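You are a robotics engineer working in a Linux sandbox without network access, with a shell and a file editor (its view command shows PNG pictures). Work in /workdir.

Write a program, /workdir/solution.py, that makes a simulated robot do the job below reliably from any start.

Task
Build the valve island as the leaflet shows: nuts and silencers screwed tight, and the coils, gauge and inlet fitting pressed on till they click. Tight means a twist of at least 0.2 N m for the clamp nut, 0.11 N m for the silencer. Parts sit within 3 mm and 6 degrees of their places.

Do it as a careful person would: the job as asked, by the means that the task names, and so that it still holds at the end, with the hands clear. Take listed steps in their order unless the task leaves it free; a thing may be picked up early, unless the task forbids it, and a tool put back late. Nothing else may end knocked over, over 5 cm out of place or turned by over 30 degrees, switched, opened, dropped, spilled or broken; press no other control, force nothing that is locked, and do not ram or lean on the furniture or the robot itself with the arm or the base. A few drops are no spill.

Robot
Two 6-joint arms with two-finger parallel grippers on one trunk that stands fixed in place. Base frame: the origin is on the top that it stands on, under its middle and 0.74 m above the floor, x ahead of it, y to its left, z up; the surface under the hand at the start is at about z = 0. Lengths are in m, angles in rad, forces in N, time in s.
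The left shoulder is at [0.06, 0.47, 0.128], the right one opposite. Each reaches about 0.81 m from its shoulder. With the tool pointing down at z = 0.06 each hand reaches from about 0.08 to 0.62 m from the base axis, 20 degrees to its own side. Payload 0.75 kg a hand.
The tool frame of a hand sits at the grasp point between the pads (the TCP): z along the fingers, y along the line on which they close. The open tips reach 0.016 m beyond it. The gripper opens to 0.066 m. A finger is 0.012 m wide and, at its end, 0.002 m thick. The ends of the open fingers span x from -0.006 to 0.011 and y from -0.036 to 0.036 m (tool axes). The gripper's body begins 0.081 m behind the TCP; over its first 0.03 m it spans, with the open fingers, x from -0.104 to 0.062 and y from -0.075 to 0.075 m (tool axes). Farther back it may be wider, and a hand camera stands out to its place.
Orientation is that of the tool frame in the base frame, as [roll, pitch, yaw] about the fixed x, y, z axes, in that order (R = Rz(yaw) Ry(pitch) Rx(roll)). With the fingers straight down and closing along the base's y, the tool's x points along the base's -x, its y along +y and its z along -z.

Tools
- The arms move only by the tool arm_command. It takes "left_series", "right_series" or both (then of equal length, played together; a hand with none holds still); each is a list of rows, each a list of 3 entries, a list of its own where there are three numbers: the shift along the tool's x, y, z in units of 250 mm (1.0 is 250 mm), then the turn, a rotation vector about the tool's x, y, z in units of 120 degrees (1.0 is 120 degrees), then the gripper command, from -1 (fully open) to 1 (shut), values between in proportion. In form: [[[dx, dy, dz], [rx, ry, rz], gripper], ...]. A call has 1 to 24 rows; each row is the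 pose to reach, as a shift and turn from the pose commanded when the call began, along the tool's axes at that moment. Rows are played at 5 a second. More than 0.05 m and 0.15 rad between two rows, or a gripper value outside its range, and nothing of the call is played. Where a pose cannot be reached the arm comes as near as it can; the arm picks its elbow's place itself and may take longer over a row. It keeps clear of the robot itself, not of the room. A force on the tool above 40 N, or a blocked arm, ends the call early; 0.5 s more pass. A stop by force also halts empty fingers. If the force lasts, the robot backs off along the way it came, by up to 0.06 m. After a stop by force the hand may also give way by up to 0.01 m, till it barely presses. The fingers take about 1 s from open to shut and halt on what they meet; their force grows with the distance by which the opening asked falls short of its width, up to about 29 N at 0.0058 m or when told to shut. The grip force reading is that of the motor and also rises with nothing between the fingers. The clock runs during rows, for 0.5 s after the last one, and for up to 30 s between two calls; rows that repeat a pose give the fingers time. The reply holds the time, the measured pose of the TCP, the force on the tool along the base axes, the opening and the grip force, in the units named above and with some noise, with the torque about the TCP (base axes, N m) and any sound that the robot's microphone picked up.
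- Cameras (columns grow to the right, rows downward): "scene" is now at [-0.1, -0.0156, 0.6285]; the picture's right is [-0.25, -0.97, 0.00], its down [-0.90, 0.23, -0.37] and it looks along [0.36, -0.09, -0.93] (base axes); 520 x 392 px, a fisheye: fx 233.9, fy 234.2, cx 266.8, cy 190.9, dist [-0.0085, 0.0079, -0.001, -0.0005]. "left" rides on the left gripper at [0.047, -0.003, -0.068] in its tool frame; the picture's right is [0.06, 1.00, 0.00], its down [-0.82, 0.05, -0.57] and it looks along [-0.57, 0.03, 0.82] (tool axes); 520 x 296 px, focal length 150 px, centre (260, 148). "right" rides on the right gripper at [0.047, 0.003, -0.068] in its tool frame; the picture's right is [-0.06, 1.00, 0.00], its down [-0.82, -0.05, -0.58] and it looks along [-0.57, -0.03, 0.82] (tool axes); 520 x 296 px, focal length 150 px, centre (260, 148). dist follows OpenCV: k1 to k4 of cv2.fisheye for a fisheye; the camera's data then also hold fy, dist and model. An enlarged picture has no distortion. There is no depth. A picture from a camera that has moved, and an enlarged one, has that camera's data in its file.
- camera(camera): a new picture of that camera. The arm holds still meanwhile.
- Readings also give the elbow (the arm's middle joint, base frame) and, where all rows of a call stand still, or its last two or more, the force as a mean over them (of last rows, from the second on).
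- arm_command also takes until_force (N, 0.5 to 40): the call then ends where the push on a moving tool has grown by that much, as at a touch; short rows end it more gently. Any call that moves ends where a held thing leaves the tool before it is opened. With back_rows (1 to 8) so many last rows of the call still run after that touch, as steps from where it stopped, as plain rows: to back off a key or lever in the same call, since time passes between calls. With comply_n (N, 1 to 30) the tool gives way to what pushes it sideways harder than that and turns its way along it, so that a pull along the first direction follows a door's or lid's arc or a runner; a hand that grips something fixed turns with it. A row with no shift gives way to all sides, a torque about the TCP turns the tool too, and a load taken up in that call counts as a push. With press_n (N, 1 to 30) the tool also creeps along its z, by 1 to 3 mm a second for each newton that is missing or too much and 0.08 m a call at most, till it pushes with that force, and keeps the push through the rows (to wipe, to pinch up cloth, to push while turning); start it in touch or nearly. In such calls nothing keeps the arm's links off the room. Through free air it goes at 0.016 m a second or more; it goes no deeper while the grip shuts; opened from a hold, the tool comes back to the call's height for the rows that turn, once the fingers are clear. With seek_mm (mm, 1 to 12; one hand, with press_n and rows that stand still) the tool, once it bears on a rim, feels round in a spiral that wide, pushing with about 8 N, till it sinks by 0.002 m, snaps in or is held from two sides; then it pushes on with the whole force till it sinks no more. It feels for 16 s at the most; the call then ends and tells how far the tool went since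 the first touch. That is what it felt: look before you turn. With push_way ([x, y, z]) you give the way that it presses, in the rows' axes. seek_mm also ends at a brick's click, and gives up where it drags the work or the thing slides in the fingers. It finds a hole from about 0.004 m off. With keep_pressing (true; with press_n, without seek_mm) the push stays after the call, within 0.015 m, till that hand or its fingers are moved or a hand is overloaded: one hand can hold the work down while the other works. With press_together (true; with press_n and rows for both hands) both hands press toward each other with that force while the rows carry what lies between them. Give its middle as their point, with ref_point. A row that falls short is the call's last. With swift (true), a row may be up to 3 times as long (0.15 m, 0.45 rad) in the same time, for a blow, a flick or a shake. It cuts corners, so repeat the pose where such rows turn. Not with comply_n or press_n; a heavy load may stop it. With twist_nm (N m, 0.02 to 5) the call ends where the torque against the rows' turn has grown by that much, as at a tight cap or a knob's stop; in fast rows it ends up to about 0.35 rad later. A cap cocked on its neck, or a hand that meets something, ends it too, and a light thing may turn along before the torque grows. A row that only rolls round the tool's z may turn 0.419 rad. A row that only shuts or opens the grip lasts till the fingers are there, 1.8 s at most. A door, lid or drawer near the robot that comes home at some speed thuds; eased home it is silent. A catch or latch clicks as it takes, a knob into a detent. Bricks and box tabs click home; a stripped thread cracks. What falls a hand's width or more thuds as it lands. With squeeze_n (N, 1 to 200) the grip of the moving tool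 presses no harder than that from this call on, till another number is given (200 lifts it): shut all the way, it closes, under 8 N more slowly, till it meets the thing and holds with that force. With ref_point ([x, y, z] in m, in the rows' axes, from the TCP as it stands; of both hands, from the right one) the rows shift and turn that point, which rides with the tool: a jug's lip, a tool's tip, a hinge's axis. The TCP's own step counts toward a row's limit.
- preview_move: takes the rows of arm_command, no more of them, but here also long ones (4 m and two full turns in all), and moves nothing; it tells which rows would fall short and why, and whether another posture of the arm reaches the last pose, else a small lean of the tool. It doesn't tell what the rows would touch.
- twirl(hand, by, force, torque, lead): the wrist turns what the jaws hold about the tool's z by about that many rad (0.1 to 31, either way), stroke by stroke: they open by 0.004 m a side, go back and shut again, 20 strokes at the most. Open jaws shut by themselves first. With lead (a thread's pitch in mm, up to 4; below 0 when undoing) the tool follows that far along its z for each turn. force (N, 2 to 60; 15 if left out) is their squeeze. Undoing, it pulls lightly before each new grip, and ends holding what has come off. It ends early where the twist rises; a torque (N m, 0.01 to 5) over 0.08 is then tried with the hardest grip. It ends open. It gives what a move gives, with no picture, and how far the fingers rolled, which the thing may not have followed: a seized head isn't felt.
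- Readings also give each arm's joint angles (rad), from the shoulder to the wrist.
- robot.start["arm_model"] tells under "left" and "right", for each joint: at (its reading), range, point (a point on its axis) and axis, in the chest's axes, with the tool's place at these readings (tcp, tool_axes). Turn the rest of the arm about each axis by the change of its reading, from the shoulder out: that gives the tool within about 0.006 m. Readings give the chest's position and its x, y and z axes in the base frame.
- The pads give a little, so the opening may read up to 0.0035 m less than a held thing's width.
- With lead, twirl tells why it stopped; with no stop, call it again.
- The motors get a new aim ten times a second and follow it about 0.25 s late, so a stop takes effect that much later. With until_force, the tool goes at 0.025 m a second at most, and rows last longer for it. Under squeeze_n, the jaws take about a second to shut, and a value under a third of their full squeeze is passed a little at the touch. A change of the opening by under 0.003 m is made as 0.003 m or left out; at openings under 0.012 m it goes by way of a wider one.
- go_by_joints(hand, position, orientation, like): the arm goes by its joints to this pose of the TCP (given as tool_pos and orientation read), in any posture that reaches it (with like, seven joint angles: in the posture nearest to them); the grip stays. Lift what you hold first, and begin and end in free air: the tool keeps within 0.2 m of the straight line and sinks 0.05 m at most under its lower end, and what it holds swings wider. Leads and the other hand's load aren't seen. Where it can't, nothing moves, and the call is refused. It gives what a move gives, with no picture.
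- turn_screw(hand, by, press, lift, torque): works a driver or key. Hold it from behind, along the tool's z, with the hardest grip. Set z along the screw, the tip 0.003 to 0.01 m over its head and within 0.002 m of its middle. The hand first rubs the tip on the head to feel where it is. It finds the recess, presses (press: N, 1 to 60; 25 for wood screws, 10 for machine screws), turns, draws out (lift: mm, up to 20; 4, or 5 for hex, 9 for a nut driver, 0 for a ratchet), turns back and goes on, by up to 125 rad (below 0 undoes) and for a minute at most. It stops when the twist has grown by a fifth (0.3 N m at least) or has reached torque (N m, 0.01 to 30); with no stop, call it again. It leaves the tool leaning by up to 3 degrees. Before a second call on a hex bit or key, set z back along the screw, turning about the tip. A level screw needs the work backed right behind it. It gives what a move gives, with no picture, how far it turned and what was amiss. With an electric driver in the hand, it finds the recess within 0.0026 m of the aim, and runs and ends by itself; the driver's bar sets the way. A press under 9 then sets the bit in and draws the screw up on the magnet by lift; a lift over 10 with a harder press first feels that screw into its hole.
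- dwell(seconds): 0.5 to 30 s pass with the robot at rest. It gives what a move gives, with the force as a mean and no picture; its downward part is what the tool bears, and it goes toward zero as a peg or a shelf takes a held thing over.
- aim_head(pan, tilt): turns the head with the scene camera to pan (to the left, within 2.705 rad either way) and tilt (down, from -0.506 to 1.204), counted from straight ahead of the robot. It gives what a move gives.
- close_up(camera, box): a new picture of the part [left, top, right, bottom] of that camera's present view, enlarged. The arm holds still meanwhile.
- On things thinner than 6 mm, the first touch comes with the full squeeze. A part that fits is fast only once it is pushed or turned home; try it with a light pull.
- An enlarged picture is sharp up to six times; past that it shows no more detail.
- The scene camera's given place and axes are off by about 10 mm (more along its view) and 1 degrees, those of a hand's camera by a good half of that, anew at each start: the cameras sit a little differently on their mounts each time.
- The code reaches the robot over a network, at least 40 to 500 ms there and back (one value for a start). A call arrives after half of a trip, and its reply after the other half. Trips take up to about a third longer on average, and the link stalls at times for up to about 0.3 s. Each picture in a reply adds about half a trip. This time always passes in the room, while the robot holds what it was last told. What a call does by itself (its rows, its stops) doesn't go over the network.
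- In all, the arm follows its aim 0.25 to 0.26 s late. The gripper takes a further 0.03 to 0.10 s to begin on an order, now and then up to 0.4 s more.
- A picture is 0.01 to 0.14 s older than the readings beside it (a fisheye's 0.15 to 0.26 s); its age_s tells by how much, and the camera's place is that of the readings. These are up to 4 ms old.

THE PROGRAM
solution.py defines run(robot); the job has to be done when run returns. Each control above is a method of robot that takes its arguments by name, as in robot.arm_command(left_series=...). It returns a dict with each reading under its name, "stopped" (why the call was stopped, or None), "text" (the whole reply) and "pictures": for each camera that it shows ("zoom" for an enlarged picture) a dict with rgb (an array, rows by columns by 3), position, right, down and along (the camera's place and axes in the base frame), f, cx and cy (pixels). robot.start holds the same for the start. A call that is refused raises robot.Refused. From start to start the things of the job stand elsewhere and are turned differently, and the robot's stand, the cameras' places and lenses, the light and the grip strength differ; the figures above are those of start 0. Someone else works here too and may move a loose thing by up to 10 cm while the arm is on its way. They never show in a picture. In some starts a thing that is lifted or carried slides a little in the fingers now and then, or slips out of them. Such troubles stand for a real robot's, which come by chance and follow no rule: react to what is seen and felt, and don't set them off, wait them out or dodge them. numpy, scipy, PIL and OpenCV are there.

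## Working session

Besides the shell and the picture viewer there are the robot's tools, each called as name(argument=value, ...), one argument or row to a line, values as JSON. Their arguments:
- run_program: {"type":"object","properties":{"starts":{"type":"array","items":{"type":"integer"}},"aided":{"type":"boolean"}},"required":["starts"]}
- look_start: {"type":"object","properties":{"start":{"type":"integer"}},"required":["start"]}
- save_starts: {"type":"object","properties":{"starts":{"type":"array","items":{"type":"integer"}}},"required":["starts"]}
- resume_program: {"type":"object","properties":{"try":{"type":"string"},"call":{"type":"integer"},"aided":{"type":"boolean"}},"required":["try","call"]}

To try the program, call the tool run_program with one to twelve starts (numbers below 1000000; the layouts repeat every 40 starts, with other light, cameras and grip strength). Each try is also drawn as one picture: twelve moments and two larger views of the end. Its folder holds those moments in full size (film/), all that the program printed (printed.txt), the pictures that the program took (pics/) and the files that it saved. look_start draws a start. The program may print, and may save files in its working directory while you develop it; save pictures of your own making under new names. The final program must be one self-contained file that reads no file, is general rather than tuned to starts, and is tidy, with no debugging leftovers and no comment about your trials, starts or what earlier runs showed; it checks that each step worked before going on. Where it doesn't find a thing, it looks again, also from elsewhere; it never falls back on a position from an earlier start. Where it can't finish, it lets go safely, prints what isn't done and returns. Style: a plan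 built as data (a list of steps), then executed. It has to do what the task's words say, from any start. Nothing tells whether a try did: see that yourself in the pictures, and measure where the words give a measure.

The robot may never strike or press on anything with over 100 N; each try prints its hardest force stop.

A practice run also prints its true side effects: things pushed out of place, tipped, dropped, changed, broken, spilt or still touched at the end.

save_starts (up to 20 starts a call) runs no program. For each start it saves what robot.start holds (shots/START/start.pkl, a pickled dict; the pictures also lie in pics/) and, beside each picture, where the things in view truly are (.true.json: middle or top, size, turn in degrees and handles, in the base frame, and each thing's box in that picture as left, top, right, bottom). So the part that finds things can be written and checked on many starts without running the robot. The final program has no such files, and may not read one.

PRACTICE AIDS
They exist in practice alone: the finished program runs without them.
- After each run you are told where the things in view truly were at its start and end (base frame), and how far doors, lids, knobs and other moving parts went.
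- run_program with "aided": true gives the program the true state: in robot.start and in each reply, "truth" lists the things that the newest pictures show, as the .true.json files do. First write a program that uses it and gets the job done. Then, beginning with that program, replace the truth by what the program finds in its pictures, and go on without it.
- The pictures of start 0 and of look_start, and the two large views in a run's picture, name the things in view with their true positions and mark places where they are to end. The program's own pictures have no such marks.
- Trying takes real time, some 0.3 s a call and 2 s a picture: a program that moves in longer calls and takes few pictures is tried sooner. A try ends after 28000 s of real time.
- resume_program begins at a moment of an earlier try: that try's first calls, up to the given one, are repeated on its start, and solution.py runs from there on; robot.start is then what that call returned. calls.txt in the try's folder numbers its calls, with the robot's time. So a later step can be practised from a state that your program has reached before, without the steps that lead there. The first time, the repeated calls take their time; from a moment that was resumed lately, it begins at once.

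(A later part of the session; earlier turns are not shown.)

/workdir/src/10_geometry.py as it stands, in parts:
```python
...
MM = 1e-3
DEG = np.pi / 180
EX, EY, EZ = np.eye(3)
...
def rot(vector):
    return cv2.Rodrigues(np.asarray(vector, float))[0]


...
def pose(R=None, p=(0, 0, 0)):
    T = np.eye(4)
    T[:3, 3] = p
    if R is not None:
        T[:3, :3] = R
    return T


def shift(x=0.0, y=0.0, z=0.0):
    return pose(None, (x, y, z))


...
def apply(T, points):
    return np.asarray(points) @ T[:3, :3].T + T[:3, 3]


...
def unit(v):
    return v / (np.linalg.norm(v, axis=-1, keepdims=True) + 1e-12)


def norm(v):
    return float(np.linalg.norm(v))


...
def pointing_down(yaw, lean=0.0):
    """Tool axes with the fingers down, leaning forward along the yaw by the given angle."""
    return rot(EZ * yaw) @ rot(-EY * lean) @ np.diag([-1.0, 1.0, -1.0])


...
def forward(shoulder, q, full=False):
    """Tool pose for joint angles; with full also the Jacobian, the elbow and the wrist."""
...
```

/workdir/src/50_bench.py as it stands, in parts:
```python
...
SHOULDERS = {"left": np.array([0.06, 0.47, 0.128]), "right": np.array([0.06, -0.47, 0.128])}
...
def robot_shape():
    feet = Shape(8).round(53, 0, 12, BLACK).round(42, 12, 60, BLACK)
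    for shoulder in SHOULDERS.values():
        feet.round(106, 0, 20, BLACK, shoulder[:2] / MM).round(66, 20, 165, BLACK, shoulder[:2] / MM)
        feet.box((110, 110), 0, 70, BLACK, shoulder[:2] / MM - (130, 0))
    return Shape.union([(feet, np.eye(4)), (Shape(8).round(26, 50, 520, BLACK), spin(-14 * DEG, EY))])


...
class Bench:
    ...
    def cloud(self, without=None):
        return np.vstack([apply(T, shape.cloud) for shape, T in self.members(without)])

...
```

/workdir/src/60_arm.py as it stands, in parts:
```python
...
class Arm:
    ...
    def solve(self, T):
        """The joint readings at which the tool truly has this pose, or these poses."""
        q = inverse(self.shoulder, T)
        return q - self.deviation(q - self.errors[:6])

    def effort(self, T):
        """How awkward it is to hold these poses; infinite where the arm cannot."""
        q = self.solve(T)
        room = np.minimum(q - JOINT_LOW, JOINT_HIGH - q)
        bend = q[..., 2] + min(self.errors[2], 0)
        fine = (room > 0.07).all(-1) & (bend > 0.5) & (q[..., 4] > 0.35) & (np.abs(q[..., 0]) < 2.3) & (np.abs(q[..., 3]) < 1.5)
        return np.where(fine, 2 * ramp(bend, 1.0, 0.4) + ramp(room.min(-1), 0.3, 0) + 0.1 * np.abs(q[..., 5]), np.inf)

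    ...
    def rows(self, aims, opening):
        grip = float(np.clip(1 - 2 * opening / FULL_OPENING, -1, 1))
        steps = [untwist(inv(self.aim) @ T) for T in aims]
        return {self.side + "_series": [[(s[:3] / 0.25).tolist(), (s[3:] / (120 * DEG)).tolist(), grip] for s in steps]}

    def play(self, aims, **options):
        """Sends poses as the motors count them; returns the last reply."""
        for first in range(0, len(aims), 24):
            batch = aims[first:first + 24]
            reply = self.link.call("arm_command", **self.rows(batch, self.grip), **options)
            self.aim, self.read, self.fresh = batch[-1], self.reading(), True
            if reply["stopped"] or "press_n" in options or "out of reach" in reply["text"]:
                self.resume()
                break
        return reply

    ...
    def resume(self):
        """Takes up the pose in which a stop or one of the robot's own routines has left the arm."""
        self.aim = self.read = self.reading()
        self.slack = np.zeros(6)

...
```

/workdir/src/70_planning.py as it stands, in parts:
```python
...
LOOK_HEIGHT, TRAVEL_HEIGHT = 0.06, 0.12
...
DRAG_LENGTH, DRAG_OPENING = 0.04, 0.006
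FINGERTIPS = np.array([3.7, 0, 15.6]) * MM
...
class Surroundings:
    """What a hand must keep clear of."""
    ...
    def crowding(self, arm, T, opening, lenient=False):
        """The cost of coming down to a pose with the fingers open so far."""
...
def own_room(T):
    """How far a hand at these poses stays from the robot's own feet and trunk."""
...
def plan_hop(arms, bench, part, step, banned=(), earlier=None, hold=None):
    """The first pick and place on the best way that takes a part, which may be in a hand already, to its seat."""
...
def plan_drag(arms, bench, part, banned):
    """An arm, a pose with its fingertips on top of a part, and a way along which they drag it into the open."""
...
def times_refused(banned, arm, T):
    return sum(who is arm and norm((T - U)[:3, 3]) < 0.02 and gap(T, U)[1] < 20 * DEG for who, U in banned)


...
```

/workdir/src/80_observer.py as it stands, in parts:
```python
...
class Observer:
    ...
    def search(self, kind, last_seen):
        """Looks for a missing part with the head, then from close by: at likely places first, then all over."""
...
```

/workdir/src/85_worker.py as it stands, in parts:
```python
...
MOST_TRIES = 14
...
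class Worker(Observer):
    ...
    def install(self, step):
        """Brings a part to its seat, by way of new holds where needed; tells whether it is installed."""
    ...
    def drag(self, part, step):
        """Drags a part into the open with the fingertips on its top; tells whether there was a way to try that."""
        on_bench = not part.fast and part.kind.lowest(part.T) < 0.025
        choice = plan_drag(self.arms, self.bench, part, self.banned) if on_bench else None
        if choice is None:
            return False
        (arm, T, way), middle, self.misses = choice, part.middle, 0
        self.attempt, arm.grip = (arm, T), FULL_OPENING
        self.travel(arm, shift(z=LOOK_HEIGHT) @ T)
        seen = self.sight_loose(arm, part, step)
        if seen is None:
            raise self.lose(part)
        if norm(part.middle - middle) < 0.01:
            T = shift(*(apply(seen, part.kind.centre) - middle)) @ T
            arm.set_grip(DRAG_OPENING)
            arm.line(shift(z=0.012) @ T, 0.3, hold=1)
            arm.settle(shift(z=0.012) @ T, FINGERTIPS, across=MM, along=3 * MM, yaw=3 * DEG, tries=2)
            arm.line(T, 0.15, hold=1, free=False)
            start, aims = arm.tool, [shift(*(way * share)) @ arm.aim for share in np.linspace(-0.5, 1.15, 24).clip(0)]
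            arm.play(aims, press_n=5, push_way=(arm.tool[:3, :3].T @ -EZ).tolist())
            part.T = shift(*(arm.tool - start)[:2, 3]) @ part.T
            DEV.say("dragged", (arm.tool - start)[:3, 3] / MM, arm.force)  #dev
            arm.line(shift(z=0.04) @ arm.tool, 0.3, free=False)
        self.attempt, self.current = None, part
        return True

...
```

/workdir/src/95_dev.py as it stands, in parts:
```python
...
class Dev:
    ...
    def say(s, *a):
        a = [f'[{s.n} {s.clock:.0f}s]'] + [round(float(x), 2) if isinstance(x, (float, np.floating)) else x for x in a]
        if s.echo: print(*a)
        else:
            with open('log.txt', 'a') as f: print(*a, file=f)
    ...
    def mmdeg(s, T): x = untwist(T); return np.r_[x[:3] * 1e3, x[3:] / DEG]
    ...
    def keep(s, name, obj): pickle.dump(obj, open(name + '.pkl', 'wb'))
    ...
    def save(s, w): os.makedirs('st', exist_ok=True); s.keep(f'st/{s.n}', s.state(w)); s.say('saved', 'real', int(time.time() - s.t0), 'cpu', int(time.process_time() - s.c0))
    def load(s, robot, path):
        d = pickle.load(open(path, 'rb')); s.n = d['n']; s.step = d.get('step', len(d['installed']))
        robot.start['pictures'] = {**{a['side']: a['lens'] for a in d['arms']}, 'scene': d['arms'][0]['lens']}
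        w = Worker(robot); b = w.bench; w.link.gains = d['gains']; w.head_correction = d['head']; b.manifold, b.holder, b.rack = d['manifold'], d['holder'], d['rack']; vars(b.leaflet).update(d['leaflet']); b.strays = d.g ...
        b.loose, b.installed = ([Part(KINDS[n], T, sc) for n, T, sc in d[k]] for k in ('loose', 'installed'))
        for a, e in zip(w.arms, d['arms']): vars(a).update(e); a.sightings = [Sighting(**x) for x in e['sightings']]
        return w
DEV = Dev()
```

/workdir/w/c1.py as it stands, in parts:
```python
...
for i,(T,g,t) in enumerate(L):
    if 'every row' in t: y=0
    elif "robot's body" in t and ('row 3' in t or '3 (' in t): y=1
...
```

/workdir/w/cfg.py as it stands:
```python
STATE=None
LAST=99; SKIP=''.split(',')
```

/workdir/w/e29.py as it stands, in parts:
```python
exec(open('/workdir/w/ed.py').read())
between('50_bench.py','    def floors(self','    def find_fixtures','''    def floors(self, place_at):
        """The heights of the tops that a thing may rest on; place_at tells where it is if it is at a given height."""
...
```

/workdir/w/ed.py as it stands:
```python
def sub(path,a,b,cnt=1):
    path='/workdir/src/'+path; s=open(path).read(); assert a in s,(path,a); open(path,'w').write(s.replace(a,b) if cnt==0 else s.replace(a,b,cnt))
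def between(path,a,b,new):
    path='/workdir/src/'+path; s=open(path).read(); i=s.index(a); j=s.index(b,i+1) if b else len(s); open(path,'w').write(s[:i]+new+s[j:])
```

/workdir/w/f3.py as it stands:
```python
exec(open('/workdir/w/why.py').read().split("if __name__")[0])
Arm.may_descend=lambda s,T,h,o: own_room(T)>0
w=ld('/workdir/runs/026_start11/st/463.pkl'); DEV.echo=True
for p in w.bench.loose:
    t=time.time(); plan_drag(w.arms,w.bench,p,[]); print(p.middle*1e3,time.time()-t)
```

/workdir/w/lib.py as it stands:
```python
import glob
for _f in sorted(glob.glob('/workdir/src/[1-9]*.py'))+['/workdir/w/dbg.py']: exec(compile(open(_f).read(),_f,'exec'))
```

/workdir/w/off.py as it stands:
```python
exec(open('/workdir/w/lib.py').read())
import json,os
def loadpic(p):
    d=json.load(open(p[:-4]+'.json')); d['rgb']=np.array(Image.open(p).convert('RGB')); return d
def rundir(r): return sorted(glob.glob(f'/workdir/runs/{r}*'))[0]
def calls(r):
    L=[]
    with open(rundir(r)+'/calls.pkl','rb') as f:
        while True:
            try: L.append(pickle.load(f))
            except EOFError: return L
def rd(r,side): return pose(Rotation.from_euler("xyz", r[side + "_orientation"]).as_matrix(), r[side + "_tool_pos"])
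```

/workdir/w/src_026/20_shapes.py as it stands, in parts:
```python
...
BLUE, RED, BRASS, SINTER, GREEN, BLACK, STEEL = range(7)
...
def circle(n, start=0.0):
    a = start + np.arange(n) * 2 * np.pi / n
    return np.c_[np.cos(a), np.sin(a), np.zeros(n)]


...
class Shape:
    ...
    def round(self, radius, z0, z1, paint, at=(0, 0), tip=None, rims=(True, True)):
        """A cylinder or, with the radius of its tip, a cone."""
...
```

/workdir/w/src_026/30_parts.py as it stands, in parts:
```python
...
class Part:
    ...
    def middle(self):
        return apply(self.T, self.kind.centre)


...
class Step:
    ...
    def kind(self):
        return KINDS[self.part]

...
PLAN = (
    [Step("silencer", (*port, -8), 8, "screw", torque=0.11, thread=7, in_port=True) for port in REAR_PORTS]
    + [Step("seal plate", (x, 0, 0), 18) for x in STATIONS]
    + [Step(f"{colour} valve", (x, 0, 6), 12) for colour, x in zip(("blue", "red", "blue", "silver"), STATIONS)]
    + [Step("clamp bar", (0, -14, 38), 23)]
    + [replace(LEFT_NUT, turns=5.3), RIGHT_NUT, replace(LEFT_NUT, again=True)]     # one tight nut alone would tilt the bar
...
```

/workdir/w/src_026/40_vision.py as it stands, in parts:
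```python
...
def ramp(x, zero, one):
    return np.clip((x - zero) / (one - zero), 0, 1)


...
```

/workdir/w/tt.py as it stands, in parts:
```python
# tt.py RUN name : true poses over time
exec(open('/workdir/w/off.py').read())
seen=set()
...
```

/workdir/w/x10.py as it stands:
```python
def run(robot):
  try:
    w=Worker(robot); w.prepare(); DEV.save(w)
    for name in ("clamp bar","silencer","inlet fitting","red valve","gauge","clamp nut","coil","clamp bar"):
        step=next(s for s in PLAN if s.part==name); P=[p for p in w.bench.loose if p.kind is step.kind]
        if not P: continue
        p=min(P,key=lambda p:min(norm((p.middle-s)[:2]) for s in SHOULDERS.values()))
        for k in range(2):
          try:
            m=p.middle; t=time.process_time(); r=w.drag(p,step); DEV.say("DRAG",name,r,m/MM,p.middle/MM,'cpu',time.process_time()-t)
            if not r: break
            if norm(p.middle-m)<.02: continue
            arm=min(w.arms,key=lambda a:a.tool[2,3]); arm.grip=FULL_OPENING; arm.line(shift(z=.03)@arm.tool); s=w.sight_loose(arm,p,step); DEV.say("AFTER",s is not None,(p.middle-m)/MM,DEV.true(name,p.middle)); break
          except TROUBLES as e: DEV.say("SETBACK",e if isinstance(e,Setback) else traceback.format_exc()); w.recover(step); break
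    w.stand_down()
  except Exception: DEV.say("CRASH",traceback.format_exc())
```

View /workdir/w/c.png

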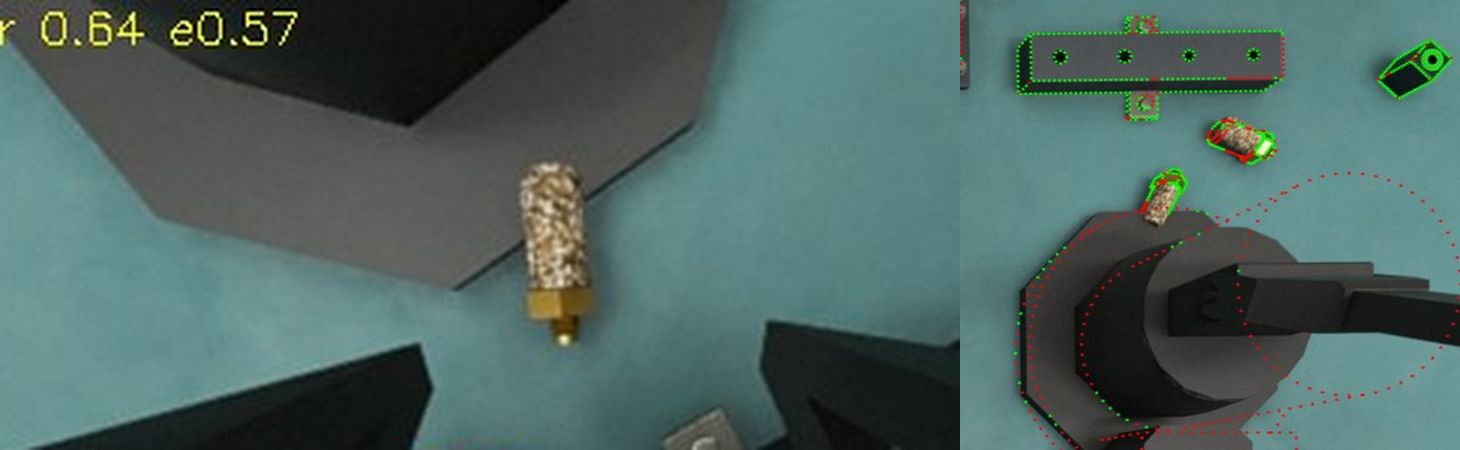

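```bash
cd /workdir; export OMP_NUM_THREADS=1 OPENBLAS_NUM_THREADS=1; python3 - <<'E'
exec(open('/workdir/w/ed.py').read())
sub('50_bench.py','feet.round(106, 0, 20, BLACK, shoulder[:2] / MM).round(66, 20, 165,','feet.round(106, 0, 3, BLACK, shoulder[:2] / MM).round(66, 3, 165,')
s=open('/workdir/w/x10.py').read()
s=s.replace('''    for name in ("clamp bar","silencer",''','''    if any(p.kind.name=="silencer" and p.middle[1]<-.45 and p.middle[0]<.25 for p in w.bench.loose):
        global MOST_TRIES; MOST_TRIES=8
        for k in (0,1): DEV.say("STEP",k); DEV.say(w.install(PLAN[k])); DEV.save(w)
    for name in ("clamp bar","silencer",''')
open('/workdir/w/x10.py','w').write(s)
E
./build.sh dev w/cfg.py w/x10.py; python3 w/f3.py | tail -2
```

```text
2772 solution.py
[463 0s] drag silencer inf None
[ 170.9  -469.35    9.7 ] 0.21287083625793457
```

run_program(
  starts=[11,16,6],
  aided=true,
)

```text
start 11: the program ran to its end; ended at 747 s after 426 calls; force stops 0; side effects: none; picture: runs/027_start11/film.png
truly, at the start (base frame, m): clamp bar middle [0.356, -0.265, 0.005], turned -90.0 degrees; seal plate middle [0.28, 0.237, 0.017], turned -90.0 degrees; blue valve middle [0.506, -0.073, 0.028], turned 163.0 degrees; seal plate middle [0.28, 0.189, 0.017], turned -90.0 degrees; red valve middle [0.24, -0.101, 0.028], turned -165.0 degrees; seal plate middle [0.28, 0.141, 0.017], turned -90.0 degrees; blue valve middle [0.434, 0.08, 0.028], turned -140.0 degrees; seal plate middle [0.28, 0.093, 0.017], turned -90.0 degrees; silver valve middle [0.445, 0.33, 0.028], turned -172.0 degrees; solenoid coil middle [0.489, -0.186, 0.013], turned 102.0 degrees; solenoid coil middle [0.271, -0.682, 0.013], turned 139.0 degrees; solenoid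 coil middle [0.428, -0.462, 0.013], turned -163.0 degrees; solenoid coil middle [0.451, -0.105, 0.013], turned 107.0 degrees; clamp nut middle [0.467, 0.004, 0.008], turned 48.0 degrees; clamp nut middle [0.243, -0.195, 0.008], turned 54.0 degrees; silencer middle [0.218, -0.547, 0.009], turned 149.0 degrees
truly, at the end (base frame, m): clamp bar middle [0.378, -0.291, 0.005], turned -90.0 degrees; seal plate middle [0.28, 0.237, 0.017], turned -90.0 degrees; blue valve middle [0.506, -0.073, 0.028], turned 163.0 degrees; seal plate middle [0.28, 0.189, 0.017], turned -90.0 degrees; red valve middle [0.22, -0.122, 0.028], turned -169.0 degrees; seal plate middle [0.28, 0.141, 0.017], turned -90.0 degrees; blue valve middle [0.434, 0.08, 0.028], turned -140.0 degrees; seal plate middle [0.28, 0.093, 0.017], turned -90.0 degrees; silver valve middle [0.445, 0.33, 0.028], turned -172.0 degrees; solenoid coil middle [0.489, -0.186, 0.013], turned 102.0 degrees; solenoid coil middle [0.272, -0.723, 0.013], turned 140.0 degrees; solenoid coil middle [0.428, -0.462, 0.013], turned -163.0 degrees; solenoid coil middle [0.451, -0.105, 0.013], turned 107.0 degrees; clamp nut middle [0.467, 0.004, 0.008], turned 48.0 degrees; clamp nut middle [0.212, -0.224, 0.008], turned 54.0 degrees; silencer middle [0.318, -0.288, 0.048], turned -159.0 degrees

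start 16: the program ran to its end; ended at 301 s after 150 calls; force stops 0; side effects: none; picture: runs/027_start16/film.png
truly, at the start (base frame, m): clamp bar middle [0.386, -0.01, 0.005], turned 33.0 degrees; seal plate middle [0.23, 0.337, 0.017], turned -90.0 degrees; blue valve middle [0.332, 0.145, 0.028], turned 154.0 degrees; seal plate middle [0.23, 0.289, 0.017], turned -90.0 degrees; red valve middle [0.155, 0.339, 0.028], turned 91.0 degrees; seal plate middle [0.23, 0.241, 0.017], turned -90.0 degrees; blue valve middle [0.152, 0.017, 0.028], turned 7.0 degrees; seal plate middle [0.23, 0.193, 0.017], turned -90.0 degrees; silver valve middle [0.409, 0.139, 0.028], turned 32.0 degrees; solenoid coil middle [0.423, -0.133, 0.013], turned 54.0 degrees; solenoid coil middle [0.381, -0.183, 0.013], turned 130.0 degrees; solenoid coil middle [0.135, -0.18, 0.013], turned 69.0 degrees; solenoid coil middle [0.275, -0.501, 0.013], turned 160.0 degrees; clamp nut middle [0.202, -0.089, 0.008], turned -75.0 degrees; clamp nut middle [0.441, -0.189, 0.008], turned 60.0 degrees; silencer middle [0.329, -0.005, 0.009], turned 134.0 degrees
truly, at the end (base frame, m): clamp bar middle [0.399, -0.013, 0.005], turned 33.0 degrees; seal plate middle [0.23, 0.337, 0.017], turned -90.0 degrees; blue valve middle [0.332, 0.145, 0.028], turned 154.0 degrees; seal plate middle [0.23, 0.289, 0.017], turned -90.0 degrees; red valve middle [0.152, 0.339, 0.028], turned 92.0 degrees; seal plate middle [0.23, 0.241, 0.017], turned -90.0 degrees; blue valve middle [0.152, 0.017, 0.028], turned 7.0 degrees; seal plate middle [0.23, 0.193, 0.017], turned -90.0 degrees; silver valve middle [0.409, 0.139, 0.028], turned 32.0 degrees; solenoid coil middle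 [0.423, -0.133, 0.013], turned 54.0 degrees; solenoid coil middle [0.381, -0.183, 0.013], turned 130.0 degrees; solenoid coil middle [0.135, -0.18, 0.013], turned 69.0 degrees; solenoid coil middle [0.316, -0.503, 0.013], turned 160.0 degrees; clamp nut middle [0.161, -0.088, 0.008], turned -75.0 degrees; clamp nut middle [0.441, -0.189, 0.008], turned 60.0 degrees; silencer middle [0.329, -0.005, 0.009], turned 134.0 degrees

start 6: the program ran to its end; ended at 331 s after 148 calls; force stops 0; side effects: none; picture: runs/027_start6/film.png
truly, at the start (base frame, m): clamp bar middle [0.375, 0.036, 0.005], turned -73.0 degrees; seal plate middle [0.28, 0.387, 0.017], turned -90.0 degrees; blue valve middle [0.441, 0.372, 0.028], turned -171.0 degrees; seal plate middle [0.28, 0.339, 0.017], turned -90.0 degrees; red valve middle [0.487, 0.209, 0.028], turned -123.0 degrees; seal plate middle [0.28, 0.291, 0.017], turned -90.0 degrees; blue valve middle [0.518, 0.085, 0.028], turned 39.0 degrees; seal plate middle [0.28, 0.243, 0.017], turned -90.0 degrees; silver valve middle [0.167, 0.357, 0.028], turned 54.0 degrees; solenoid coil middle [0.234, 0.057, 0.013], turned 39.0 degrees; solenoid coil middle [0.391, -0.263, 0.013], turned 65.0 degrees; solenoid coil middle [0.413, -0.121, 0.013], turned 3.0 degrees; solenoid coil middle [0.397, -0.38, 0.013], turned -2.0 degrees; clamp nut middle [0.521, -0.045, 0.008], turned -22.0 degrees; clamp nut middle [0.46, -0.123, 0.008], turned 66.0 degrees; silencer middle [0.363, -0.147, 0.009], turned 35.0 degrees
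truly, at the end (base frame, m): clamp bar middle [0.385, 0.03, 0.005], turned -73.0 degrees; seal plate middle [0.28, 0.387, 0.017], turned -90.0 degrees; blue valve middle [0.441, 0.372, 0.028], turned -171.0 degrees; seal plate middle [0.28, 0.339, 0.017], turned -90.0 degrees; red valve middle [0.489, 0.251, 0.028], turned -122.0 degrees; seal plate middle [0.28, 0.291, 0.017], turned -90.0 degrees; blue valve middle [0.518, 0.085, 0.028], turned 39.0 degrees; seal plate middle [0.28, 0.243, 0.017], turned -90.0 degrees; silver valve middle [0.167, 0.357, 0.028], turned 54.0 degrees; solenoid coil middle [0.234, 0.057, 0.013], turned 39.0 degrees; solenoid coil middle [0.391, -0.263, 0.013], turned 65.0 degrees; solenoid coil middle [0.413, -0.121, 0.013], turned 3.0 degrees; solenoid coil middle [0.438, -0.388, 0.013], turned -2.0 degrees; clamp nut middle [0.521, -0.045, 0.008], turned -22.0 degrees; clamp nut middle [0.469, -0.163, 0.008], turned 66.0 degrees; silencer middle [0.381, -0.182, 0.009], turned 33.0 degrees
```

```bash
cd /workdir; for s in 11 16 6; do echo == $s; grep -E 'DRAG|AFTER|dragged|SETBACK|CRASH|STEP|True$|False$|> ' runs/027_start$s/log.txt | grep -v 'until_force\|twist_nm\|seek_mm' | sed 's/  */ /g; s/\[ /[/g; s/arm_command//' | cut -c1-150 | head -48; done; grep -c preview runs/027_start*/calls.txt; grep -h preview -A1 runs/027_start11/calls.txt | cut -c1-200 | head -5
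```

```text
== 11
[38 96s] STEP 0
[46 96s] hop silencer right cost 19.42 legs 3 slant 105.0 checked 43 [257.49 -503.84 9.52 -66.34 -61.32 31.69] -> [138.12 -19.43 9.53 -54.88 110.9 -12
[57 114s] hop silencer right cost 19.33 legs 3 slant 105.0 checked 52 [258.72 -503.66 9.8 -63.37 -65.38 26.19] -> [170.57 -78.12 9.53 -26.08 -94.61 69
[73 147s] hop silencer right cost 9.5 legs 2 slant 45.0 checked 4 [170.57 -78.12 9.53 -26.08 -94.61 69.89] -> [317.67 -10.93 24.09 -0. -0. -134.41]
[75 153s] hop silencer right cost 9.56 legs 2 slant 45.0 checked 4 [170.92 -76.78 9.79 -25.33 -95.64 68.47] -> [317.67 -10.93 24.09 -0. -0. -134.41]
[99 196s] hop silencer right cost 0.26 legs 1 slant 0.0 checked 2 [317.84 -10.02 31.69 -0.05 -0.63 -137.01] -> [317.67 -10.93 24.09 0. 0. -29.41]
[102 201s] hop silencer right cost 0.24 legs 1 slant 0.0 checked 2 [317.74 -10.97 32.06 0.17 -0.45 -135.3 ] -> [317.67 -10.93 24.09 0. 0. -29.41]
[189 338s] True
[189 338s] STEP 1
[202 338s] hop silencer right cost 15.36 legs 2 slant 60.0 checked 34 [211.8 -562.35 9.78 -77.02 46.55 3. ] -> [320.49 -286.92 24.09 0. 0. 75.59]
[212 351s] hop silencer right cost 15.17 legs 2 slant 60.0 checked 19 [212.18 -561.87 10.45 -79.52 47.28 0.78] -> [320.49 -286.92 24.09 0. 0. 75.59]
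[232 390s] hop silencer right cost 0.68 legs 1 slant 0.0 checked 2 [318.93 -288.46 29.11 -4.3 -0.36 76.13] -> [320.49 -286.92 24.09 0. 0. 150.59]
[235 395s] hop silencer right cost 0.56 legs 1 slant 0.0 checked 2 [320.7 -286.87 31.92 -0.52 -0.06 74.45] -> [320.49 -286.92 24.09 0. 0. 150.59]
[325 542s] True
[335 565s] dragged [27.03 -27.63 -1.85] [-7.2 -0.4 6.1]
[336 567s] DRAG clamp bar True [355.68 -260.11 7.92] [385.34 -291.75 5.48] cpu 1.23
[341 569s] AFTER True [15.85 -14.96 -2.26] TRUE [371 -276 5] y-90 t0
[350 591s] dragged [-5.16 -32.88 -0.56] [4.9 7.4 8.5]
[351 593s] DRAG inlet fitting True [435.27 -177.83 7.31] [429.63 -210.03 7.32] cpu 0.96
[353 595s] AFTER True [-4.89 -42.21 0.12] 
[365 624s] dragged [-26.86 -22.54 -0.37] [0.3 8.1 7.1]
[366 626s] DRAG red valve True [240.46 -101.82 27.96] [213.38 -124.11 28.07] cpu 0.85
[369 628s] AFTER True [-19.59 -20.35 -0.31] TRUE [220 -122 28] y-169 t0
[380 657s] dragged [-24.64 -39.49 -25.9 ] [6.7 3.2 -2.2]
[381 659s] DRAG gauge True [456.24 -280.6 18.47] [431.76 -324.08 18.41] cpu 1.23
[384 661s] AFTER True [-1.54 -11.62 -5.78] 
[392 681s] dragged [-28.85 -29.04 -1.67] [4.4 5.6 8.2]
[393 683s] DRAG clamp nut True [244.81 -194.85 7.55] [214.98 -223.91 7.53] cpu 0.53
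[395 685s] AFTER True [-31.7 -28.92 0.05] TRUE [212 -224 8] y54 t0
[399 695s] DRAG coil True [277.44 -671.31 12.96] [272.03 -680.17 13.1 ] cpu 0.75
[405 710s] dragged [1.47 -40.06 -2.68] [-2.8 6.2 8.2]
[406 712s] DRAG coil True [272.03 -680.17 13.1 ] [273.27 -720.39 13.02] cpu 0.53
[408 714s] AFTER True [0.39 -40.69 0.08] TRUE [272 -723 13] y140 t0
[419 737s] dragged [9.46 -35.14 -0.03] [2.8 5.5 8.1]
[420 739s] DRAG clamp bar True [371.53 -275.07 5.67] [383.18 -310.02 5.09] cpu 1.57
[425 741s] AFTER True [6.55 -14.59 -0.54] TRUE [378 -291 5] y-90 t0
== 16
[49 124s] dragged [37.63 -25.05 -9.81] [-2.6 -4.2 1.4]
[50 126s] DRAG clamp bar True [386.97 -3.48 9.52] [424.68 -33.47 5.11] cpu 1.59
[54 128s] AFTER False [37.71 -29.98 -4.41] TRUE [399 -13 5] y33 t0
[62 151s] dragged [-9.03 37.64 -1.95] [0.9 -3. 7.4]
[63 153s] DRAG silencer True [379.78 -421.95 8.37] [371.75 -393.13 9.51] cpu 1.22
[65 155s] AFTER True [-9.47 30.25 1.26] 
[74 173s] dragged [-26.34 -24.89 -15.19] [7.5 7.7 7. ]
[75 175s] DRAG inlet fitting True [329.86 -250.39 7.3 ] [304.28 -277.67 7.31] cpu 0.9
[77 176s] AFTER False [-25.57 -27.28 0.02] 
[91 197s] dragged [-25.84 -35.6 -11.39] [-3.3 3.7 2.2]
[92 199s] DRAG red valve True [156.17 342.54 27.85] [130.07 307.71 28.03] cpu 0.66
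[95 201s] AFTER True [-2.45 -8.92 -15.04] TRUE [152 339 28] y92 t0
[111 226s] dragged [-25.53 34.29 -9.58] [-2.2 -4.1 1.3]
[112 228s] DRAG gauge True [195.96 -397.29 18.47] [170.29 -363.09 18.45] cpu 0.74
[114 229s] AFTER False [-25.67 34.2 -0.02] 
[123 251s] dragged [-36.01 0.2 -1.65] [4.7 5.3 7.9]
[124 253s] DRAG clamp nut True [204.47 -86.16 7.57] [167.7 -86.11 7.78] cpu 0.53
[126 254s] AFTER True [-42.11 2.06 0.02] TRUE [161 -88 8] y-75 t0
[137 278s] dragged [41.2 -2.35 -1.5 ] [-7.2 0.3 6.3]
[138 280s] DRAG coil True [276.03 -489.05 13.05] [318.06 -492.82 13.07] cpu 0.57
[140 282s] AFTER True [39.23 -12.68 0.19] TRUE [316 -503 13] y160 t0
[145 292s] DRAG clamp bar True [424.68 -33.47 5.11] [400.46 -10.99 5.55] cpu 2.73
[149 295s] AFTER True [-24.28 24.61 1.08] TRUE [399 -13 5] y33 t0
== 6
[51 134s] dragged [24.07 -38.16 -3.48] [-5.8 9.5 5.4]
[52 136s] DRAG clamp bar True [377.79 33.65 5.47] [400.19 -4.33 6.74] cpu 1.28
[56 138s] AFTER True [16.41 -27.27 0.51] TRUE [394 8 5] y-73 t0
[68 168s] dragged [16.57 -32.12 -0.4 ] [1.8 7.5 8. ]
[69 170s] DRAG silencer True [362.53 -149.15 9.59] [379.41 -182.32 9.52] cpu 0.92
[72 172s] AFTER True [17.99 -35.65 -0.14] TRUE [381 -182 9] y33 t91
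[80 190s] dragged [-12.63 -37.7 -3.34] [2.2 7.8 7. ]
[81 192s] DRAG inlet fitting True [221.8 -164.26 7.31] [208.61 -202.83 7.31] cpu 0.8
[83 194s] AFTER True [-14.87 -42.59 -0.01] 
[93 219s] dragged [1.7 37.58 -1.37] [5.2 -5.8 7.3]
[94 222s] DRAG red valve True [493.47 204.29 28.43] [491.78 242.37 27.57] cpu 1.07
[96 223s] AFTER True [-0.91 43.09 -0.61] TRUE [489 251 28] y-122 t0
[105 244s] dragged [35.37 20.34 -11.48] [-2.7 -2.7 1.5]
[106 246s] DRAG gauge True [125.47 -336.74 18.47] [158.46 -324.3 18.45] cpu 0.68
[108 248s] AFTER False [33. 12.44 -0.01] 
[117 270s] dragged [4.42 -30.17 -1.83] [4.4 7.3 7.4]
[118 272s] DRAG clamp nut True [460.85 -125.97 7.58] [465.56 -155.75 7.82] cpu 0.62
[121 273s] AFTER True [7.65 -40.78 0.05] TRUE [469 -163 8] y66 t0
[128 291s] dragged [41.02 -8.28 -0.63] [-6.8 -0.1 4.8]
[129 293s] DRAG coil True [392.9 -376.86 13.22] [433.93 -392.05 13.03] cpu 0.83
[131 295s] AFTER True [40.33 -14.95 -0.05] TRUE [438 -388 13] y-2 t0
[142 321s] dragged [-12.95 37.01 -4.34] [4.6 -8. 6.4]
[143 323s] DRAG clamp bar True [394.19 6.38 5.98] [380.84 43.44 6.97] cpu 1.52
[147 325s] AFTER True [-8.47 21.86 0.6 ] TRUE [385 30 5] y-73 t0
runs/027_start11/calls.txt:35
runs/027_start16/calls.txt:12
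runs/027_start6/calls.txt:2
39 108.5 s preview_move
40 108.7 s preview_move
41 109.0 s preview_move
42 109.3 s preview_move
43 109.5 s preview_move
```

```bash
cd /workdir; export OMP_NUM_THREADS=1 OPENBLAS_NUM_THREADS=1; sed -i 's/arm.play(aims, press_n=5, push_way/arm.play(aims, press_n=8, push_way/' src/85_worker.py; cat > w/x11.py <<'E'
def run(robot):
  try:
    w=DEV.load(robot,'/workdir/runs/026_start11/st/95.pkl'); arm=w.arms[1]; arm.resume(); arm.run([arm.solve(pose(pointing_down(0),(0.3,-0.47,0.22)))],hold=2)
    out=[]; rng=np.random.default_rng(1); texts=set()
    while len(out)<700:
        r=rng.uniform(.085,.17); a=rng.uniform(-1.3,1.7); p=arm.shoulder*(1,1,0)+(r*np.cos(a),r*np.sin(a),0); p[2]=rng.uniform(.016,.045)
        T=pose(pointing_down(a+rng.uniform(-1.3,1.3),-rng.uniform(0,1.05))@rot(EZ*rng.choice([0,0,2,2,1,3])*np.pi/2),p)
        if not np.isfinite(arm.effort(T)) or abs(T[2,1])>.3 or not -.04<own_room(T)<.035: continue
        g=rng.choice([.006,.03]); res=[]
        for z in (0,):
            q=arm.solve(shift(z=z)@T); stops=[*np.linspace(arm.joints,arm.solve(shift(*(0.05*np.array([np.cos(a),np.sin(a),1.5])))@T),4)[1:],q]
            if np.isnan(stops).any(): break
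            t=robot.preview_move(**arm.rows([forward(arm.shoulder,x) for x in stops],g))['text']; out.append((forward(arm.shoulder,q),g,t))
    DEV.keep('prev',out)
    p=min((p for p in w.bench.loose if p.kind.name=='silencer'),key=lambda p:p.middle[0])
    try: plan_hop(w.arms,w.bench,p,PLAN[0])
    except Setback as e: DEV.say(e)
    plan_drag(w.arms,w.bench,p,[])
  except Exception: DEV.say("CRASH",traceback.format_exc())
E
./build.sh dev w/cfg.py w/x11.py
```

```text
2772 solution.py
```

run_program(
  starts=[11],
)

```text
start 11: the program ran to its end; ended at 195 s after 725 calls; force stops 0; side effects: none; picture: runs/028_start11/film.png
truly, at the start (base frame, m): clamp bar middle [0.356, -0.265, 0.005], turned -90.0 degrees; seal plate middle [0.28, 0.237, 0.017], turned -90.0 degrees; blue valve middle [0.506, -0.073, 0.028], turned 163.0 degrees; seal plate middle [0.28, 0.189, 0.017], turned -90.0 degrees; red valve middle [0.24, -0.101, 0.028], turned -165.0 degrees; seal plate middle [0.28, 0.141, 0.017], turned -90.0 degrees; blue valve middle [0.434, 0.08, 0.028], turned -140.0 degrees; seal plate middle [0.28, 0.093, 0.017], turned -90.0 degrees; silver valve middle [0.445, 0.33, 0.028], turned -172.0 degrees; solenoid coil middle [0.489, -0.186, 0.013], turned 102.0 degrees; solenoid coil middle [0.271, -0.682, 0.013], turned 139.0 degrees; solenoid coil middle [0.428, -0.462, 0.013], turned -163.0 degrees; solenoid coil middle [0.451, -0.105, 0.013], turned 107.0 degrees; clamp nut middle [0.467, 0.004, 0.008], turned 48.0 degrees; clamp nut middle [0.243, -0.195, 0.008], turned 54.0 degrees; silencer middle [0.218, -0.547, 0.009], turned 149.0 degrees
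truly, at the end (base frame, m): clamp bar middle [0.356, -0.265, 0.005], turned -90.0 degrees; seal plate middle [0.28, 0.237, 0.017], turned -90.0 degrees; blue valve middle [0.506, -0.073, 0.028], turned 163.0 degrees; seal plate middle [0.28, 0.189, 0.017], turned -90.0 degrees; red valve middle [0.24, -0.101, 0.028], turned -165.0 degrees; seal plate middle [0.28, 0.141, 0.017], turned -90.0 degrees; blue valve middle [0.434, 0.08, 0.028], turned -140.0 degrees; seal plate middle [0.28, 0.093, 0.017], turned -90.0 degrees; silver valve middle [0.445, 0.33, 0.028], turned -172.0 degrees; solenoid coil middle [0.489, -0.186, 0.013], turned 102.0 degrees; solenoid coil middle [0.271, -0.682, 0.013], turned 139.0 degrees; solenoid coil middle [0.428, -0.462, 0.013], turned -163.0 degrees; solenoid coil middle [0.451, -0.105, 0.013], turned 107.0 degrees; clamp nut middle [0.467, 0.004, 0.008], turned 48.0 degrees; clamp nut middle [0.243, -0.195, 0.008], turned 54.0 degrees; silencer middle [0.218, -0.547, 0.009], turned 149.0 degrees
```

```bash
cd /workdir; export OMP_NUM_THREADS=1 OPENBLAS_NUM_THREADS=1; cat runs/028_start11/log.txt | cut -c1-200; cat > w/f4.py <<'E'
exec(open('/workdir/w/off.py').read())
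P=pickle.load(open('/workdir/runs/028_start11/prev.pkl','rb')); S=SHOULDERS['right']
import collections
print(collections.Counter(re.sub(r'[\d.]+ (m|rad)','#',t)[:90] for _,_,t in P).most_common(6))
rows=[]
for T,g,t in P:
    ok='every row' in t or not re.search(r'row [\d, ]*4',t); d=(T[:3,3]-S); r=np.hypot(*d[:2]); u=unit(d*(1,1,0))
    rows.append((r*1e3,T[2,3]*1e3,np.arcsin(-T[:3,2]@u)/DEG,T[:3,0]@u,g*1e3,own_room(T)*1e3,ok,np.arctan2(d[1],d[0])))
R=np.array(rows)
for lo in range(-40,35,5):
    m=(R[:,5]>=lo)&(R[:,5]<lo+5); print(lo,m.sum(),R[m,6].mean().round(2))
print('r, lean: ok share (n)')
for lo in range(85,150,10):
    print(lo,[f'{R[m,6].mean():.1f}({m.sum()})' if m.sum() else '-' for a in range(0,60,10) for m in [(R[:,0]>=lo)&(R[:,0]<lo+10)&(R[:,2]>=a)&(R[:,2]<a+10)]])
ok=R[R[:,6]>0]; print(ok[np.argsort(ok[:,0])[:12]].round(1))
E
python3 w/f4.py 2>&1 | grep -v Warn
```

```text
[113 2s] no hand can bring the silencer to its place
[120 2s] drag silencer inf None
[("right hand would fall short: row 4 (row 4: the arm would meet the robot's body; short by #", 421), ('every row is in reach', 194), ('right hand would fall short: row 3, 4 (row 3: joint 6 at its end (1 is at the shoulder); s', 85)]
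-40 58 0.0
-35 50 0.0
-30 59 0.0
-25 55 0.0
-20 47 0.0
-15 58 0.09
-10 59 0.15
-5 62 0.15
0 42 0.24
5 43 0.6
10 43 0.77
15 44 0.91
20 41 0.9
25 17 0.88
30 9 0.89
r, lean: ok share (n)
85 ['0.0(15)', '0.0(16)', '0.0(5)', '0.0(5)', '0.0(4)', '0.0(1)']
95 ['0.0(34)', '0.0(19)', '0.0(11)', '0.0(9)', '0.0(5)', '0.0(2)']
105 ['0.0(26)', '0.0(25)', '0.1(17)', '0.0(9)', '0.0(2)', '0.0(1)']
115 ['0.0(30)', '0.0(33)', '0.1(19)', '0.0(7)', '0.4(5)', '0.5(2)']
125 ['0.0(38)', '0.0(29)', '0.1(14)', '0.4(19)', '0.4(7)', '-']
135 ['0.0(25)', '0.1(23)', '0.5(11)', '0.6(9)', '1.0(7)', '1.0(1)']
145 ['0.2(37)', '0.5(19)', '0.8(17)', '0.9(11)', '0.8(9)', '1.0(6)']
[[114.7  20.9  20.3  -0.9  30.   -8.1   1.    0.7]
 [119.5  36.1  22.5  -0.9   6.   -5.1   1.    1. ]
 [120.4  19.1  45.4  -0.7  30.  -10.2   1.   -0.7]
 [120.9  18.6  29.7  -0.8  30.  -12.6   1.   -0.3]
 [122.4  25.8  46.9  -0.7  30.   -8.2   1.    0.6]
 [122.5  28.1  50.5  -0.6  30.   -4.9   1.    0.1]
 [124.3  17.7  18.3  -0.9   6.    0.6   1.   -1.3]
 [125.5  21.9  45.7  -0.6  30.  -11.5   1.    0.1]
 [126.4  32.2  36.5  -0.8  30.   -5.5   1.   -0.2]
 [128.6  22.1  36.1  -0.6  30.  -11.7   1.   -0.1]
 [128.7  34.5  39.8  -0.7   6.   -2.2   1.   -0.4]
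 [129.2  22.4  39.7  -0.6   6.  -10.1   1.    0.4]]
```

```bash
cd /workdir; export OMP_NUM_THREADS=1 OPENBLAS_NUM_THREADS=1; python3 - <<'E'
exec(open('/workdir/w/ed.py').read())
between('70_planning.py','def plan_drag(','def times_refused(','''def touch_poses(part):
    """Tool poses with the fingertips on top of a part, over its middle or toward its ends, and their costs."""
    body, poses, costs = apply(part.T, part.kind.cloud), [], []
    spread = (body - part.middle) * (1, 1, 0)
    length = np.linalg.eigh(spread.T @ spread)[1][:, -1]
    for share, yaw, lean in itertools.product((0, 0.55, -0.55), np.arange(24) * 15 * DEG, (0, 0.3, -0.3, 0.6, -0.6, 0.85, -0.85)):
        offset, R = length * share * (spread @ length).max(), pointing_down(yaw, lean)
        top = np.r_[(part.middle + offset)[:2], body[np.linalg.norm(spread - offset, axis=1) < 5 * MM, 2].max(initial=0) + MM]
        poses.append(pose(R, top - R @ (FINGERTIPS - EX * 5.2 * MM * np.sign(np.round(R[2, 0], 3)))))
        costs.append(4 * abs(share) + lean ** 2)
    return np.array(poses), np.array(costs)


def plan_drag(arms, bench, part, banned):
    """An arm, a pose with its fingertips on top of a part, and a way along which they drag it into the open."""
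    around, all_things, body = Surroundings(bench, part), Surroundings(bench), apply(part.T, part.kind.cloud[::3])
    (poses, plain), options = touch_poses(part), []
    for way in DRAG_LENGTH * circle(24):
        room = [around.tree.query(body + way * share)[0].min() for share in (0, 0.15, 0.4, 0.7, 1)]
        ends = shift(*way) @ poses
        for arm in arms if min(room) > min(room[0], 4 * MM) - MM else []:
            costs = plain + 4 * ramp(room[-1], 0.035, 0) + 4 * ramp(own_room(ends), 0.06, 0)
            costs += arm.effort(np.array([poses, shift(z=LOOK_HEIGHT) @ poses, ends])).max(0)
            options += [(costs[k], arm, k, way) for k in np.flatnonzero(np.isfinite(costs))]

    @functools.cache
    def surcharge(arm, k):
        return all_things.crowding(arm, poses[k], DRAG_OPENING) + 5 * times_refused(banned, arm, poses[k])

    best, choice = np.inf, None
    for cost, arm, k, way in sorted(options, key=lambda option: option[0]):
        if cost < best and cost + surcharge(arm, k) < best - 0.5:
            total = cost + surcharge(arm, k) + around.crowding(arm, shift(*way) @ poses[k], DRAG_OPENING)
            if total < best:
                best, choice = total, (arm, poses[k], way)
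    DEV.say("drag", part.kind.name, best, choice and (choice[0].side, DEV.mmdeg(choice[1]), choice[2] / MM))  #dev
    return choice


''')
E
./b.sh; sed -i 's/own_room(T)>0/own_room(T)>-.008/' w/f3.py; python3 w/f3.py | cut -c1-170 | sed -n '1,2p;19,30p'
```

```text
2799 solution.py
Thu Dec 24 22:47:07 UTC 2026
[463 0s] drag clamp bar 0.27 ('right', array([ 360.32, -258.66,   29.73,   46.59, -173.87,   -0.  ]), array([ 28.28, -28.28,   0.  ]))
[ 357.11 -260.51    7.97] 0.48105859756469727
[463 0s] drag silencer 0.75 ('right', array([ 228.48, -541.41,   33.75,  -37.88, -141.37,  -11.72]), array([-10.35, -38.64,   0.  ]))
[ 221.92 -537.62   10.01] 0.3716859817504883
[463 0s] drag silencer 8.66 ('right', array([ 178.47, -469.35,   33.46,   -0.  , -145.62,   -0.  ]), array([ 38.64, -10.35,   0.  ]))
[ 170.9  -469.35    9.7 ] 0.4925575256347656
```

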